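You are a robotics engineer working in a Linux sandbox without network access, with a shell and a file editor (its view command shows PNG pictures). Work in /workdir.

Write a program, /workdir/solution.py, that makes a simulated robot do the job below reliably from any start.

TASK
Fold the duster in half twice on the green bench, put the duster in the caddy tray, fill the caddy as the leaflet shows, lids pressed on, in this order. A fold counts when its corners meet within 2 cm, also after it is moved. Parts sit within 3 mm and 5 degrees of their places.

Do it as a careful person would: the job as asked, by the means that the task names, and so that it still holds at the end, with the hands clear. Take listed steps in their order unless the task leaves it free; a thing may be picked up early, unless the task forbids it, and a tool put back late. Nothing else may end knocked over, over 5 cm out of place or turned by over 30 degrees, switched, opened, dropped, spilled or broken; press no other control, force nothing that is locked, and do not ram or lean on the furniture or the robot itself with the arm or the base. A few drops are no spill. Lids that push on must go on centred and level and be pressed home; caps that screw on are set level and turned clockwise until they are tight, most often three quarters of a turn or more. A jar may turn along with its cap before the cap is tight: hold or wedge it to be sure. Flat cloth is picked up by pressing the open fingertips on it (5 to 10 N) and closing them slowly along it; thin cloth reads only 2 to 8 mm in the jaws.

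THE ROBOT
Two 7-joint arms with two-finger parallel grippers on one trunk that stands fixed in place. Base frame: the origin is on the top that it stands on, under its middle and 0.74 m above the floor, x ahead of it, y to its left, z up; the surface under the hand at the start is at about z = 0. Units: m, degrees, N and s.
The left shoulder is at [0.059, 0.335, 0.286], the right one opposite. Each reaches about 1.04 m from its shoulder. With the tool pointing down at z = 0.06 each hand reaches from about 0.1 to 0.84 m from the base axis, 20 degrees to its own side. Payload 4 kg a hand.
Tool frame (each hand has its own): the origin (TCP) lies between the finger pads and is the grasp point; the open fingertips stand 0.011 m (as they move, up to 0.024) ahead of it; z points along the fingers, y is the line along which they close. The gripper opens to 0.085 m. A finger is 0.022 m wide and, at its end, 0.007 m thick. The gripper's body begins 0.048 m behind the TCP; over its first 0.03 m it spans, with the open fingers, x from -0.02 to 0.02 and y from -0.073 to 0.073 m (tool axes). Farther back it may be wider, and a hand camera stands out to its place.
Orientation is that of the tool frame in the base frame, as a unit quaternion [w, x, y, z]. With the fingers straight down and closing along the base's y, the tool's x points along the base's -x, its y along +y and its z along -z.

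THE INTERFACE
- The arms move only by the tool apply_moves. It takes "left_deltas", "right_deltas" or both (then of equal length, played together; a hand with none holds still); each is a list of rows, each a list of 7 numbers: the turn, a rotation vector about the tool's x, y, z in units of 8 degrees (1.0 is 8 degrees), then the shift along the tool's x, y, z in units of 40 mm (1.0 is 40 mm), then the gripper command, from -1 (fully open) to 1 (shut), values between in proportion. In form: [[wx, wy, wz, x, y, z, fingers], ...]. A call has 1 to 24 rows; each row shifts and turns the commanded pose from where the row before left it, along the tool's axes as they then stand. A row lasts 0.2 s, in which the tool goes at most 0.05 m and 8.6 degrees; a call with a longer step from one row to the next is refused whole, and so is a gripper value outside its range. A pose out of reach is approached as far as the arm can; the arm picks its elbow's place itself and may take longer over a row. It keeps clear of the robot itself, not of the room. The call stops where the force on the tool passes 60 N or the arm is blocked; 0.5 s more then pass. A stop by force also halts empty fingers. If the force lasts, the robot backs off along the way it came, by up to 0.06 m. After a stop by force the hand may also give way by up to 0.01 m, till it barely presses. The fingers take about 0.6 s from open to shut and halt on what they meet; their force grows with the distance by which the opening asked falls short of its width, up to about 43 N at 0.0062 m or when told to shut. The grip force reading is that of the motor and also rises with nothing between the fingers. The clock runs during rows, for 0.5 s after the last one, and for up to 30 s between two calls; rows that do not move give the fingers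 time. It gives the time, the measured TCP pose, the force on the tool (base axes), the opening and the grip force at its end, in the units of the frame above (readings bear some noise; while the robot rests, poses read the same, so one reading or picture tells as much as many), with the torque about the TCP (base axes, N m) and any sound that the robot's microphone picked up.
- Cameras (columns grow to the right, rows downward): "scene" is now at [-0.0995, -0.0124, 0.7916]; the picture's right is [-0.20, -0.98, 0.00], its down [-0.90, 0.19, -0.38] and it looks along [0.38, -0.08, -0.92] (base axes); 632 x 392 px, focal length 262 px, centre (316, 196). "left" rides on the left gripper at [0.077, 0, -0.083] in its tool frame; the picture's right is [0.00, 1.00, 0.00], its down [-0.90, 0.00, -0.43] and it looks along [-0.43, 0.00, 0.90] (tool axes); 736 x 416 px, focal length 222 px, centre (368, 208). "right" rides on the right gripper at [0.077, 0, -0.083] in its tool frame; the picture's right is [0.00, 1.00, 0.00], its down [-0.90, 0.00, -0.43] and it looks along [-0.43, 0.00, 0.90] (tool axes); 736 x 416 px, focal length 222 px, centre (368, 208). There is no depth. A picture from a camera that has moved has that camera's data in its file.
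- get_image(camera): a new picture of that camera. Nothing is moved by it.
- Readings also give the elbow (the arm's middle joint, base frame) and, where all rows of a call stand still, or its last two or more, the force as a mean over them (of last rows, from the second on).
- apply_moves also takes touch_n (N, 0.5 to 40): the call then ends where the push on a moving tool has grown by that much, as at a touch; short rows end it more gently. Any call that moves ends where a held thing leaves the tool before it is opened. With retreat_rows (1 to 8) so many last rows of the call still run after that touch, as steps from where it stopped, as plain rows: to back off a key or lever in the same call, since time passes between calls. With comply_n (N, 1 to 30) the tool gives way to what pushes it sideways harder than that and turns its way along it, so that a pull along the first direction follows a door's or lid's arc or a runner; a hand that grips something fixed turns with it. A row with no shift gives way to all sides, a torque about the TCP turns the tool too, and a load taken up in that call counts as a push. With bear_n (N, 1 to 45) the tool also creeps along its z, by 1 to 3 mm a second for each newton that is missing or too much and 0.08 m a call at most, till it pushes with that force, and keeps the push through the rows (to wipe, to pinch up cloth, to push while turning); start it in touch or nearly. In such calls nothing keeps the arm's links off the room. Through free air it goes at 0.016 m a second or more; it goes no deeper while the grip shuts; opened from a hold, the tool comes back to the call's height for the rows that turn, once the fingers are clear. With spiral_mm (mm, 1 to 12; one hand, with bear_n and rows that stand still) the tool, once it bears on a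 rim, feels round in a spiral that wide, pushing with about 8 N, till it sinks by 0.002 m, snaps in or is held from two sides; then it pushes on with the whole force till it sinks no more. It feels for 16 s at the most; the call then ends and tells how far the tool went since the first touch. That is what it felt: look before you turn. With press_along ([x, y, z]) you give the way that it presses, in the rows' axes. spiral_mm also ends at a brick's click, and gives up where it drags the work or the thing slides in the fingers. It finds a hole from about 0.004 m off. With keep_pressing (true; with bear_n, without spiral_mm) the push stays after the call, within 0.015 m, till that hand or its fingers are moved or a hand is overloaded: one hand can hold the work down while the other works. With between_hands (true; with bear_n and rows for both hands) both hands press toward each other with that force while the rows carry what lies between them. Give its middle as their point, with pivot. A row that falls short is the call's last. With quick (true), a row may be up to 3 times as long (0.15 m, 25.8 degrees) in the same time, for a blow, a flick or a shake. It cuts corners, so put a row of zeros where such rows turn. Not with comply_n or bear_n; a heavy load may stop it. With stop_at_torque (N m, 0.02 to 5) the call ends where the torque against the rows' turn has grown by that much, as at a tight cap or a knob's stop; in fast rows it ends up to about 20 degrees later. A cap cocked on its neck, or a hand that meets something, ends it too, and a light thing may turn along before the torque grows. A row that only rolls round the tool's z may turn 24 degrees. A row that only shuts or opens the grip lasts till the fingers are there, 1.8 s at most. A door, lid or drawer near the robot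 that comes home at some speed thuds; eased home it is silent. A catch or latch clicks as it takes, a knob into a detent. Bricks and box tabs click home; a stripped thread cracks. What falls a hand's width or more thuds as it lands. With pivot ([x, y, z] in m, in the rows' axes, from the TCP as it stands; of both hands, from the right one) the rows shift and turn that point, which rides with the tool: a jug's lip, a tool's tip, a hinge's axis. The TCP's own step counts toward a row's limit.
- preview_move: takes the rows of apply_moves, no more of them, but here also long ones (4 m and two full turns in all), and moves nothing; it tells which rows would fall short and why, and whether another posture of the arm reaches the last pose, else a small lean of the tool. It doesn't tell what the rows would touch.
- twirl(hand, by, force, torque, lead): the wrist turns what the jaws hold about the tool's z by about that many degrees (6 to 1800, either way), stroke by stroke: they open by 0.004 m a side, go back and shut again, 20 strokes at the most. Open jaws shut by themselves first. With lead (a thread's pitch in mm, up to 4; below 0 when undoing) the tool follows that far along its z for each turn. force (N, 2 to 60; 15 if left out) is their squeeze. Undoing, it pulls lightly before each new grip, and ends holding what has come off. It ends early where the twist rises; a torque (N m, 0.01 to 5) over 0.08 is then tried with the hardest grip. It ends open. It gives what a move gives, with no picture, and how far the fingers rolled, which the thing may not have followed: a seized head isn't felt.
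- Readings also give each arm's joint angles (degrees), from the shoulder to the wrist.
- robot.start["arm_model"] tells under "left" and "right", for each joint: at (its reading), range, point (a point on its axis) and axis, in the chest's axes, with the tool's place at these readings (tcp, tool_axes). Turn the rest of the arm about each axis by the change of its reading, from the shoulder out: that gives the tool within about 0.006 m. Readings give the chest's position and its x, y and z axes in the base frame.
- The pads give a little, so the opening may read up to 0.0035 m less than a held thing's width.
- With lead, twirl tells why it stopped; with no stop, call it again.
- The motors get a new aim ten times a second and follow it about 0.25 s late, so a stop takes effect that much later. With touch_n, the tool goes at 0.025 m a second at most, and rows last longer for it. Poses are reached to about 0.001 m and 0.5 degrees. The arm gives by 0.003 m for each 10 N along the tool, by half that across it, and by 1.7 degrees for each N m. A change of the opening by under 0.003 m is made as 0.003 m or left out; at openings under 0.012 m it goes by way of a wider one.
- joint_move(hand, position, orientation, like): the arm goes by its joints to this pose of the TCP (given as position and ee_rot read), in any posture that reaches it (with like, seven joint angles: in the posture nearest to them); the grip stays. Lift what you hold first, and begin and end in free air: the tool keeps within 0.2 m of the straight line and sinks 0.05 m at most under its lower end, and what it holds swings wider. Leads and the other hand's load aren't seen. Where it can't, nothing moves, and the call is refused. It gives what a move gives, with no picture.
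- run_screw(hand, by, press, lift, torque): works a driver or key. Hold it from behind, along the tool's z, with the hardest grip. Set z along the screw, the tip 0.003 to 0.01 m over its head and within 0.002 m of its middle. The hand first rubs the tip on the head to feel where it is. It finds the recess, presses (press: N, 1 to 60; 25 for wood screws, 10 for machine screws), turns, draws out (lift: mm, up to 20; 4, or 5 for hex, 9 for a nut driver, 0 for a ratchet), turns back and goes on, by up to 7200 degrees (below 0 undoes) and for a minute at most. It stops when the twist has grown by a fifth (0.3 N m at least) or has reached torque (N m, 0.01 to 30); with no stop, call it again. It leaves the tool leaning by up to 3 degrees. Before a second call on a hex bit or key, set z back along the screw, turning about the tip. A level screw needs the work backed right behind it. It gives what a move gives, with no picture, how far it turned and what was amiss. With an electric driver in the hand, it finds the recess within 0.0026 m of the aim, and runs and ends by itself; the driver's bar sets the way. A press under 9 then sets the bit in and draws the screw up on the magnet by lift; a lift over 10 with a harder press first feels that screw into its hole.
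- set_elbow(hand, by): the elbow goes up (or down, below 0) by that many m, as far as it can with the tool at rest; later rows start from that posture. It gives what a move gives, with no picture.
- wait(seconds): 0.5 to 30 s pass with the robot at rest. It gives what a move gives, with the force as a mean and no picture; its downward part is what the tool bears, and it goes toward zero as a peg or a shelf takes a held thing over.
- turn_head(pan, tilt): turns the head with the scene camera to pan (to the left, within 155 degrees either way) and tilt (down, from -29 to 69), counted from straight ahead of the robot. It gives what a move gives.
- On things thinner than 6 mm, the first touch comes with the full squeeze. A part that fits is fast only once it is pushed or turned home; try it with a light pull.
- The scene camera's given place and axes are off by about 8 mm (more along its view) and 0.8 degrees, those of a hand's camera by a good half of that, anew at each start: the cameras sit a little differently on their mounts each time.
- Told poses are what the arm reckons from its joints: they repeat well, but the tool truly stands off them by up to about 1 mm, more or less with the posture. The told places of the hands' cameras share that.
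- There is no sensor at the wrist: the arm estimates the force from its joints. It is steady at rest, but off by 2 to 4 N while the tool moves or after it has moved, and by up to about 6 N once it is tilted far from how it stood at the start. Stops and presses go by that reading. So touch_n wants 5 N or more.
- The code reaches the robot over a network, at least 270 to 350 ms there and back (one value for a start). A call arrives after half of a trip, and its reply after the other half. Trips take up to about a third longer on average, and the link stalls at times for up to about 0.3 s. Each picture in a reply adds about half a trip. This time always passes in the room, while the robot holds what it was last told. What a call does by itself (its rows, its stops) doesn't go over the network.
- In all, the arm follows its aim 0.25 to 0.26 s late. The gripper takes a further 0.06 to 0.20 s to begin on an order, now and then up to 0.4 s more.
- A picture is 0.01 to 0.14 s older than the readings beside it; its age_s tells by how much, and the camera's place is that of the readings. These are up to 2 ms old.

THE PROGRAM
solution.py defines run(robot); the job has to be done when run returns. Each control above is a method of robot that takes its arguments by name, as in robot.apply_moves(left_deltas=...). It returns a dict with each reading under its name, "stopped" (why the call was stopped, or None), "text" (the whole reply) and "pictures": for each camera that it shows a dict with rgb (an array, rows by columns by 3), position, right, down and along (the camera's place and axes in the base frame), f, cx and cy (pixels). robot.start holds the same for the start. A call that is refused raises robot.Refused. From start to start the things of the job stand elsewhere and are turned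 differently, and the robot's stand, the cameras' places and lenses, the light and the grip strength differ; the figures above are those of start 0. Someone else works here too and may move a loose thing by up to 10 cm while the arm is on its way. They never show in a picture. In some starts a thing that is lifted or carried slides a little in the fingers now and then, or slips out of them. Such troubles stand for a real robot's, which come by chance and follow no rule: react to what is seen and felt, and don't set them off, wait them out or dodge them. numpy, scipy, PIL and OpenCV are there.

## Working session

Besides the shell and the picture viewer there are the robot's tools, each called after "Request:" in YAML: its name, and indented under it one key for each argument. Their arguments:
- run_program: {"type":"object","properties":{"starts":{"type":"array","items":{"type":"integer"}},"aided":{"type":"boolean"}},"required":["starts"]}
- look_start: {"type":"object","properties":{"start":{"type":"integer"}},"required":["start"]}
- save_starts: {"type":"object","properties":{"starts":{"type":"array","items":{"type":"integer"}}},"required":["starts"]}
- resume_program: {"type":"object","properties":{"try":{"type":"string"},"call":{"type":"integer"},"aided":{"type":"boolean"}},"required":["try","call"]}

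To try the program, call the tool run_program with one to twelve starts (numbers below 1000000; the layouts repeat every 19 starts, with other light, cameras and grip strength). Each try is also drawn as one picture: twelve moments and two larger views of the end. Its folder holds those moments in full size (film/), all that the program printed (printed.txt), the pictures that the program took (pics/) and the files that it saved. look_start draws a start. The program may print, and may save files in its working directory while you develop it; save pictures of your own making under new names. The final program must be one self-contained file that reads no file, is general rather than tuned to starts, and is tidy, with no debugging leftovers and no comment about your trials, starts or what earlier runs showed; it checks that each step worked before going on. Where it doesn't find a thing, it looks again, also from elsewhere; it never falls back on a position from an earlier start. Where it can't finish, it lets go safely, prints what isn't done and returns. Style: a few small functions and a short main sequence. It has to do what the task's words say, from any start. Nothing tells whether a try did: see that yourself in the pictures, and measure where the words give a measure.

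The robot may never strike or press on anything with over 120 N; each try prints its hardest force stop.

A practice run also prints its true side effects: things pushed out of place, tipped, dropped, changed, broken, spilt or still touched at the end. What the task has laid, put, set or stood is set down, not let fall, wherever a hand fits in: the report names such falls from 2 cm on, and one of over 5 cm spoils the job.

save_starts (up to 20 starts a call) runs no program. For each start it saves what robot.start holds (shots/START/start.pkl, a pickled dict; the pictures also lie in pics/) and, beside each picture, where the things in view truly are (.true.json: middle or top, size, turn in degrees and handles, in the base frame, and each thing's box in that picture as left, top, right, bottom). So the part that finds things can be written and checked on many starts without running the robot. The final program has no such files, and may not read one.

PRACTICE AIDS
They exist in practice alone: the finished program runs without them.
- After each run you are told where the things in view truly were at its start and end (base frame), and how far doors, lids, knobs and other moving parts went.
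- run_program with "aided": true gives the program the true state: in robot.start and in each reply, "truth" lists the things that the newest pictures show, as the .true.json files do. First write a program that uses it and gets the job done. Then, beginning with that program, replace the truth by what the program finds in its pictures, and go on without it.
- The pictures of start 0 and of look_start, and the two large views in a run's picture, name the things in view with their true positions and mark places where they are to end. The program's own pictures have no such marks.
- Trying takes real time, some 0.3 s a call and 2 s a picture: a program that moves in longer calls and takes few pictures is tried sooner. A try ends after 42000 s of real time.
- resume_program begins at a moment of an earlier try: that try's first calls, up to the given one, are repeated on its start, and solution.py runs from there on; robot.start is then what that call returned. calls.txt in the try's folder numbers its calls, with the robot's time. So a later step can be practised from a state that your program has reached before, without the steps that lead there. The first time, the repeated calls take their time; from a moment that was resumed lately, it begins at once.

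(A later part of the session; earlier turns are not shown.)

Request:
resume_program:
  try: "097_start234"
  call: 83
  aided: true

```text
start 234: the program ran to its end; ended at 294 s after 76 calls; force stops 0; side effects: none; picture: runs/099_start234/film.png
truly, at the start (base frame, m): duster middle [0.351, 0.312, 0.018], its own corners [[0.27, 0.253, 0.003], [0.262, 0.338, 0.017], [0.457, 0.339, 0.001], [0.426, 0.237, 0.001]], 25% lying open; green bench top [0.375, -0.185, 0.0], turned 90.0 degrees; caddy tray top [0.415, -0.128, 0.018], turned 90.0 degrees; small oil bottle middle [0.218, -0.531, 0.015], turned 0.0 degrees; small cleaner bottle middle [0.213, -0.439, 0.053], turned -131.0 degrees; small cream bottle middle [0.378, -0.417, 0.053], turned -77.0 degrees; polish tin middle [0.216, -0.031, 0.026], turned -171.0 degrees; polish tin middle [0.275, -0.105, 0.026], turned -167.0 degrees; shine brush middle [0.443, -0.52, 0.014], turned 6.0 degrees; polish knob middle [0.312, -0.48, 0.035], turned 154.0 degrees; polish lid middle [0.24, -0.338, 0.017], turned 67.0 degrees; polish lid middle [0.2, -0.24, 0.015], turned 103.0 degrees; care caddy middle [0.415, -0.207, 0.026], turned -90.0 degrees; caddy board middle [0.365, -0.255, 0.006], turned -90.0 degrees; caddy leaflet middle [0.652, -0.183, 0.133], turned -89.0 degrees
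truly, at the end (base frame, m): duster middle [0.383, 0.235, 0.002], its own corners [[0.225, 0.181, 0.003], [0.437, 0.386, 0.002], [0.441, 0.389, 0.001], [0.23, 0.183, 0.001]], 52% lying open; green bench top [0.375, -0.185, 0.0], turned 90.0 degrees; caddy tray top [0.415, -0.128, 0.018], turned 90.0 degrees; small oil bottle middle [0.218, -0.531, 0.015], turned 0.0 degrees; small cleaner bottle middle [0.213, -0.439, 0.053], turned -131.0 degrees; small cream bottle middle [0.378, -0.417, 0.053], turned -77.0 degrees; polish tin middle [0.216, -0.031, 0.026], turned -171.0 degrees; polish tin middle [0.275, -0.105, 0.026], turned -167.0 degrees; shine brush middle [0.443, -0.52, 0.014], turned 6.0 degrees; polish knob middle [0.312, -0.48, 0.035], turned 154.0 degrees; polish lid middle [0.24, -0.338, 0.017], turned 67.0 degrees; polish lid middle [0.2, -0.24, 0.015], turned 103.0 degrees; care caddy middle [0.415, -0.207, 0.026], turned -90.0 degrees; caddy board middle [0.365, -0.255, 0.006], turned -90.0 degrees; caddy leaflet middle [0.652, -0.183, 0.133], turned -89.0 degrees; leather coin purse middle [0.405, 0.496, 0.008], turned -4.0 degrees
truly, parts that move: brown mailer right inner wall turns from 90 (shut) to 0 (open) degrees: 0 at the start, 0 to 0 on the way, 0 at the end; brown mailer right wall top turns from 90 (shut) to 0 (open) degrees: 0 at the start, 0 to 0 on the way, 0 at the end; brown mailer right lid wing turns from 90 (shut) to 0 (open) degrees: 0 at the start, 0 to 0 on the way, 0 at the end
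```

```bash
cd /workdir; grep -hE "VIEW|#|CRASH|ACT|drag|TROU|Room" runs/099_start234/log.txt | sed 's/^\[ *[0-9]*\]//' | cut -c1-200
```

```text
 VIEW 9 t 177 L None [499,437] [285,287,293,289] bl [3,3,4,2] w 2 hem 4 open 0.99 D422/403 q22 a0.981 off [2,6,6,5] z[1,1,1,4] hhhh
    # pulled [422,406] [294,293,292,292] tips 294 [0.9, -1.1, 8.2] [-0.3, -1.1, 7.7]
    # free [422,406] [292,293,292,293] tips 296 [-1.0, -0.2, -0.7] [-0.6, -0.4, 2.1]
    # pulled [422,410] [293,296,294,293] tips 298 [1.9, -2.5, 8.5] [-2.4, 0.0, 7.1]
    # free [422,409] [292,296,294,293] tips 299 [-0.1, -0.3, -0.8] [-1.0, -1.4, 1.0]
    # pulled [422,411] [293,297,295,293] tips 302 [1.1, -2.6, 7.9] [-4.0, 0.5, 6.8]
    # free [422,411] [294,296,294,293] tips 304 [-0.1, 0.6, -0.1] [-1.4, -0.5, 0.9]
    # pulled [422,414] [295,297,297,293] tips 307 [0.6, -1.1, 8.5] [-1.3, -0.8, 8.6]
    # free [422,412] [294,296,294,295] tips 307 [0.4, -0.1, -1.0] [1.0, 1.3, 2.0]
    # pulled [422,413] [294,297,296,294] tips 309 [1.1, -2.4, 7.9] [-2.7, 1.4, 7.2]
    # free [422,413] [296,295,294,296] tips 312 [-1.0, 0.5, -1.1] [-1.1, -0.1, 1.4]
 VIEW 52 t 242 L None [496,441] [291,290,292,292] bl [2,2,2,1] w 2 hem 4 open 1.0 D422/413 q10 a1.002 off [3,3,4,4] z[1,1,1,4] hhhh
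 VIEW 76 t 293 L 2 [385,440] [149,299,149,293] bl [2,3,5,3] w 1 hem 9 open 0.52 GAP [5,6] z[3,2,1,1]
 ACT sk2.9
```

```bash
cd /workdir && echo "097_start234 20 32" > dev/queue.txt
```

```text
(no output)
```

Request:
resume_program:
  try: "097_start234"
  call: 83
  aided: true

```text
start 234: the program ran to its end; ended at 278 s after 61 calls; force stops 0; side effects: none; picture: runs/100_start234/film.png
truly, at the start (base frame, m): duster middle [0.351, 0.312, 0.018], its own corners [[0.27, 0.253, 0.003], [0.262, 0.338, 0.017], [0.457, 0.339, 0.001], [0.426, 0.237, 0.001]], 25% lying open; green bench top [0.375, -0.185, 0.0], turned 90.0 degrees; caddy tray top [0.415, -0.128, 0.018], turned 90.0 degrees; small oil bottle middle [0.218, -0.531, 0.015], turned 0.0 degrees; small cleaner bottle middle [0.213, -0.439, 0.053], turned -131.0 degrees; small cream bottle middle [0.378, -0.417, 0.053], turned -77.0 degrees; polish tin middle [0.216, -0.031, 0.026], turned -171.0 degrees; polish tin middle [0.275, -0.105, 0.026], turned -167.0 degrees; shine brush middle [0.443, -0.52, 0.014], turned 6.0 degrees; polish knob middle [0.312, -0.48, 0.035], turned 154.0 degrees; polish lid middle [0.24, -0.338, 0.017], turned 67.0 degrees; polish lid middle [0.2, -0.24, 0.015], turned 103.0 degrees; care caddy middle [0.415, -0.207, 0.026], turned -90.0 degrees; caddy board middle [0.365, -0.255, 0.006], turned -90.0 degrees; caddy leaflet middle [0.652, -0.183, 0.133], turned -89.0 degrees
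truly, at the end (base frame, m): duster middle [0.38, 0.236, 0.002], its own corners [[0.227, 0.183, 0.003], [0.438, 0.39, 0.002], [0.434, 0.389, 0.001], [0.226, 0.179, 0.001]], 52% lying open; green bench top [0.375, -0.185, 0.0], turned 90.0 degrees; caddy tray top [0.415, -0.128, 0.018], turned 90.0 degrees; small oil bottle middle [0.218, -0.531, 0.015], turned 0.0 degrees; small cleaner bottle middle [0.213, -0.439, 0.053], turned -131.0 degrees; small cream bottle middle [0.378, -0.417, 0.053], turned -77.0 degrees; polish tin middle [0.216, -0.031, 0.026], turned -171.0 degrees; polish tin middle [0.275, -0.105, 0.026], turned -167.0 degrees; shine brush middle [0.443, -0.52, 0.014], turned 6.0 degrees; polish knob middle [0.312, -0.48, 0.035], turned 154.0 degrees; polish lid middle [0.24, -0.338, 0.017], turned 67.0 degrees; polish lid middle [0.2, -0.24, 0.015], turned 103.0 degrees; care caddy middle [0.415, -0.207, 0.026], turned -90.0 degrees; caddy board middle [0.365, -0.255, 0.006], turned -90.0 degrees; caddy leaflet middle [0.652, -0.183, 0.133], turned -89.0 degrees; leather coin purse middle [0.405, 0.496, 0.008], turned -4.0 degrees
truly, parts that move: brown mailer right inner wall turns from 90 (shut) to 0 (open) degrees: 0 at the start, 0 to 0 on the way, 0 at the end; brown mailer right wall top turns from 90 (shut) to 0 (open) degrees: 0 at the start, 0 to 0 on the way, 0 at the end; brown mailer right lid wing turns from 90 (shut) to 0 (open) degrees: 0 at the start, 0 to 0 on the way, 0 at the end
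```

```bash
cd /workdir; grep -hE "VIEW|#|CRASH|ACT|drag|TROU|Room" runs/100_start234/log.txt | sed 's/^\[ *[0-9]*\]//' | cut -c1-200
```

```text
 VIEW 9 t 177 L None [499,437] [284,287,293,290] bl [4,3,4,1] w 3 hem 4 open 0.99 D422/403 q22 a0.982 off [2,6,6,4] z[1,1,1,4] hhhh
    # pulled [419,420] [297,296,296,296] tips 308 [1.5, -2.8, 7.4] [-2.0, 1.2, 8.5]
    # free [417,417] [296,295,295,296] tips 309 [0.0, 0.2, -0.7] [-2.3, -0.1, 1.1]
    # pulled [412,425] [296,296,296,295] tips 320 [0.1, -2.0, 7.7] [-3.6, -2.2, 8.6]
    # free [410,418] [296,290,291,295] tips 321 [-0.7, 0.2, -0.8] [-1.7, -1.4, 2.1]
 VIEW 37 t 227 L None [494,443] [285,283,292,293] bl [1,1,0,2] w 3 hem 4 open 0.98 D410/418 q11 a0.984 off [4,4,5,2] z[1,1,1,4] hhhh
 VIEW 61 t 277 L 2 [383,442] [146,295,150,291] bl [1,3,5,2] w 1 hem 6 open 0.52 GAP [4,5] z[3,2,1,1]
 ACT sk-1.4
```

```bash
cd /workdir && python3 - <<'EOF'
import sys,re; sys.path.insert(0,'dev')
from ed import *
s=open('src/80_cloth_see.py').read(); m=re.search(r'    def lower_middle.*?\n\n(?=    @cached)',s,re.S)
open('dev/notes.py','a').write(''.join(l[4:]+'\n' for l in m[0].splitlines() if l.strip()))
h=re.search(r'def hem_distances.*?\n\n\n',s,re.S); open('dev/notes.py','a').write(h[0].rstrip()+'\n')
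open('src/80_cloth_see.py','w').write(s.replace(m[0],'').replace(h[0],''))
sub('80_cloth_see','''        askew = np.ptp(norm(self.quad[:2] - self.quad[2:])) > 0.01
        return 2 if sum(corner.hemmed for corner in self.corners) < 4 else int(self.area < 0.988 or askew)
''','''        return 2 if sum(corner.hemmed for corner in self.corners) < 4 else int(self.area < 0.988 or self.skew > 0.005)
''','''    @property
    def blunt(self):
        """How much each corner falls short of the straight sides."""
        return norm(self.outline[:, None, :2] - self.quad[:, :2]).min(axis=0)
''','''    @property
    def skew(self):
        """By how much the diagonals differ."""
        return np.ptp(norm(self.quad[:2] - self.quad[2:]))
''')
sub('dev/notes.py',"'bl',mm(view.blunt),","")
sub('85_cloth','''    inward = unit(ends[1] - ends[0])
    log('ACT sk%.1f' % (1000 * (view.lower_middle(ends[0], inward) - ends[0]) @ heading(45)))
    tips = np.array([view.lower_middle(ends[0], inward) + 0.025 * inward, ends[1] - 0.012 * inward])
    grips, up, down, off = halving(rig, tips, end, 88)
''','''    log('ACT sk%.1f' % (1000 * (lower_middle(view, ends[0], unit(ends[1] - ends[0])) - ends[0]) @ heading(45)))
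    grips, up, down, off = halving(rig, ends + np.outer([-0.025, 0.012], unit(ends[0] - ends[1])), end, 88)
''','(0.039, 0.043, 0.048)','(0.039, 0.039, 0.044)','''def corner_on_top(''','''def square_up(rig, view):
    """Press the shut fingertips of both hands on the duster's shorter diagonal, and stretch it until the duster is square."""
    way = unit(min(view.quad[[1, 2]] - view.quad[[3, 0]], key=norm))
    start, end = holding(rig, [abreast(view.middle + (0.02 + pull / 2) * way, 0.001, (0.29 + pull) * way, close=False)
                               for pull in (0, min(0.005 + 0.7 * view.skew, 0.024))])
    come_down(rig, view, start, [end], 0)
    log(f'ACT Q{view.skew * 1000:.0f}')
    slide(rig, end, 0.02)
    return view.middle


def corner_on_top(''','''    rig.play({"left": [[0] * 6 + [1]] * 6}, bear_n=8)
    rig.glide({"left": [end["left"]]}, 0.09, bear_n=8)
    cnote(rig, 'slid', ['left'])
    rig.glide({"left": [shifted(rig.tool("left"), 0.07 * Z)]}, 0.08)
''','''    slide(rig, end, 0.09)
''','''def drag_along(rig, view, spot, goal):
    """Press the shut fingertips on the cloth and draw it along the bench."""
''','''def slide(rig, stance, speed):
    """Press the shut fingertips on the cloth, move them to these poses, and lift them off."""
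    rig.play(dict.fromkeys(stance, [[0] * 6 + [1]] * 6), bear_n=8)
    rig.glide({h: [frame] for h, frame in stance.items()}, speed, bear_n=8)
    rig.glide({h: [shifted(rig.tool(h), 0.07 * Z)] for h in stance}, 0.08)


def drag_along(rig, view, spot, goal):
    """Draw a spot of the duster along the bench."""
''','''            return peel(rig, corner)
''','''            return peel(rig, corner)
        if view.flaws == 1 and view.area > 0.97 and view.skew > 0.005:
            return square_up(rig, view)
''')
EOF
python3 dev/views.py 097 5 .8 240:85,112,143,163,221,244,259,294,327,360,380 244:99,165,185 229:128
```

```text
(no output)
```

View /workdir/v/a.png

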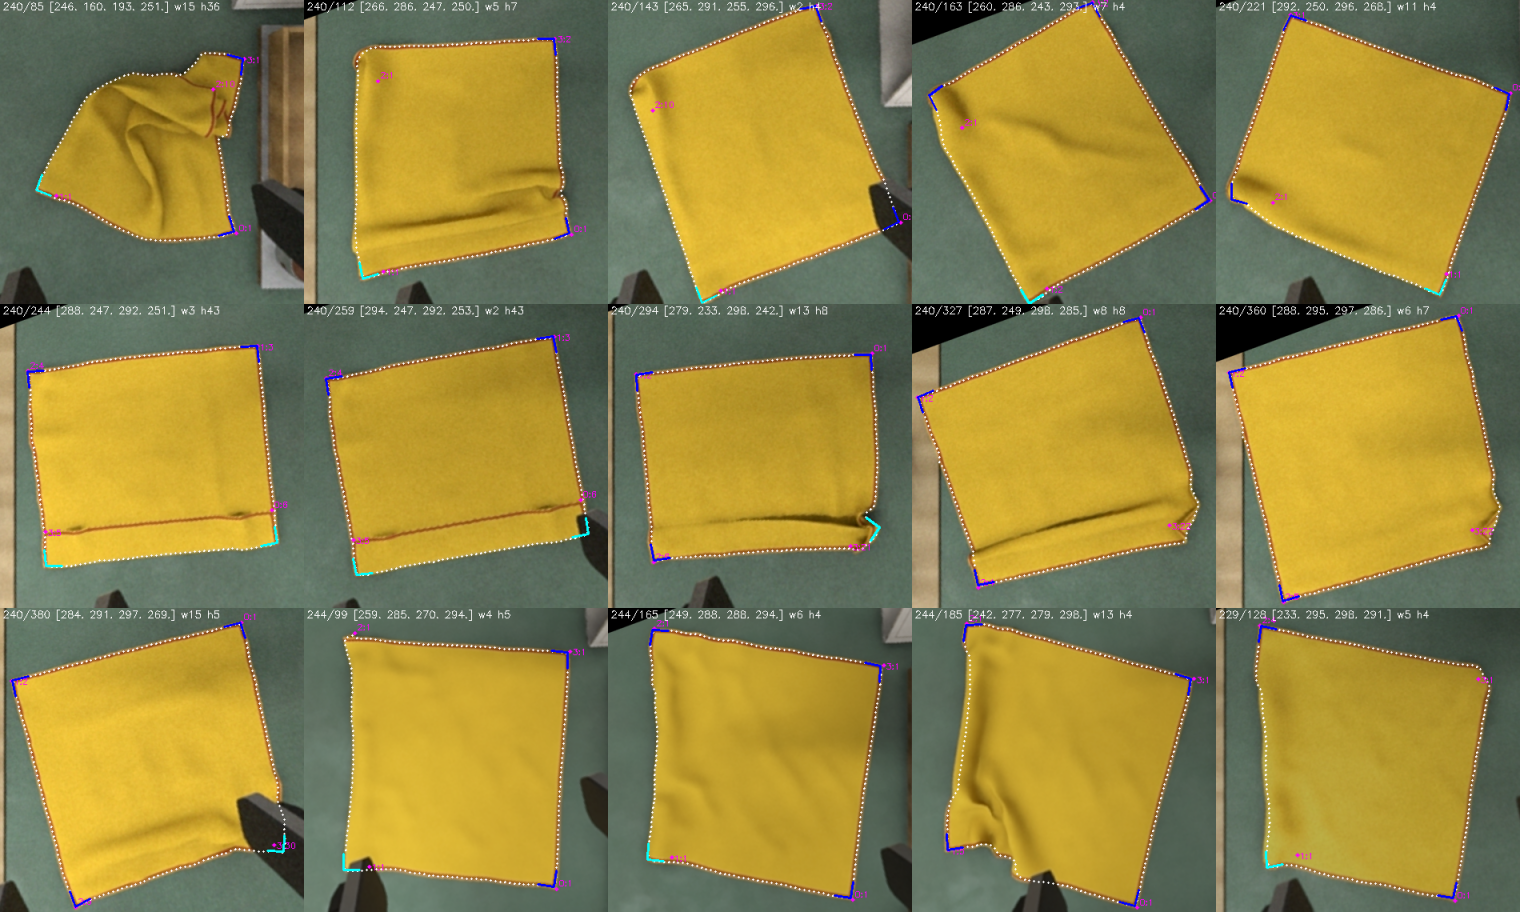

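```bash
cd /workdir && cat dev/exp20.py; bash dev/build.sh dev/notes.py dev/exp20.py; cat > dev/t_sq2.py <<'EOF'
import sys,time; sys.path.insert(0,'/workdir/dev')
from views import *
import rec
class Done(Exception): pass
def cd(rig,view,grips,onward,opening):
    rig.opening=dict.fromkeys(HANDS,0)
    apart = {h: 0.03 * unit(level(f[:3, 3] - np.mean(list(grips.values()), axis=0)[:3, 3])) for h, f in grips.items()}
    if rig.paired_postures({h:[shifted(grips[h],.055*Z+apart[h]),grips[h],*(s[h] for s in onward)] for h in HANDS}) is None: raise NoRoom('np')
    raise Done([round(angle_between(grips[h][:3,2],-Z)) for h in HANDS])
ns['come_down']=cd
for run in sorted(glob.glob('runs/097_*')):
    r,L=opened(run); c=level([t for s in r.shots[:5] for t in s['truth'] or [] if t['name']=='care caddy'][0]['centre'])
    for n in map(int,re.findall(r'VIEW (\d+) .*hhhh',L)):
        P,d=pair(r,n); V=TopView(P,centre(P,d)); r.rig.room=Room(pose(c),pose(c),(-.2,.255))
        try: square_up(r.rig,V)
        except (Done,NoRoom) as e: print(run[-3:],n,V.flaws,round(V.area,3),round(V.skew*1000),(V.middle-c*[0,1,0])[:2].round(2),e,flush=True)
EOF
timeout 550 python3 dev/t_sq2.py
```

```text
EX={'n':0}
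_overview=overview
def overview(*a,**k):
    EX['n']+=1
    if EX['n']>30: raise SystemExit
    return _overview(*a,**k)
_run=run
def run(robot):
    import resource
    with suppress(SystemExit): _run(robot)
    log('RSS',resource.getrusage(resource.RUSAGE_SELF).ru_maxrss//1000)
DUPLICATES ['slide', 'overview', 'run']
228 65 1 0.986 17 [0.42 0.36] [11, 3]
228 80 1 0.999 7 [0.37 0.43] [13, 3]
229 196 1 1.004 10 [0.53 0.39] np
230 67 1 0.976 16 [0.43 0.36] [10, 3]
230 84 1 0.988 17 [0.51 0.44] [3, 7]
230 98 1 0.997 9 [0.45 0.46] [13, 9]
230 112 1 1.0 8 [0.5  0.41] [2, 8]
231 84 1 0.968 22 [0.5  0.44] np
231 102 1 0.995 12 [0.46 0.46] [7, 12]
231 118 1 0.995 15 [0.39 0.39] [19, 3]
231 134 1 0.994 17 [0.48 0.45] [3, 7]
234 67 1 0.847 76 [0.42 0.37] [13, 3]
234 83 1 0.983 21 [0.5  0.44] [3, 4]
234 102 1 0.999 10 [0.46 0.46] [9, 5]
234 118 1 0.994 12 [0.39 0.4 ] [20, 3]
234 134 1 0.995 14 [0.49 0.46] [3, 3]
235 79 1 0.983 18 [0.5  0.44] [3, 16]
235 98 1 0.999 9 [0.46 0.46] [6, 19]
235 115 1 0.998 11 [0.39 0.4 ] [14, 3]
238 79 0 0.997 4 [0.37 0.43] [13, 3]
242 68 1 0.985 17 [0.43 0.36] [9, 3]
242 85 1 0.988 20 [0.51 0.44] [3, 6]
242 100 1 1.0 12 [0.45 0.46] [13, 9]
242 117 1 1.006 8 [0.51 0.42] [2, 8]
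244 185 1 0.884 47 [0.39 0.4 ] [10, 3]
244 200 1 1.003 8 [0.37 0.43] [12, 3]
245 120 0 0.997 4 [0.38 0.39] [20, 3]
246 174 1 1.0 5 [0.44 0.49] np
```

```bash
cd /workdir && sed -i 's/\bslide(rig/wipe(rig/' src/85_cloth.py && bash dev/build.sh dev/notes.py dev/exp20.py; python3 -c "
for s in (247,248,250,251,252,253,255,256,258,259,260,262): print(s,s%19,end='; ')"; df -h /workdir | tail -1
```

```text
DUPLICATES ['overview', 'run']
247 0; 248 1; 250 3; 251 4; 252 5; 253 6; 255 8; 256 9; 258 11; 259 12; 260 13; 262 15; /dev/vda        252G  3.6G   78G   5% /
```

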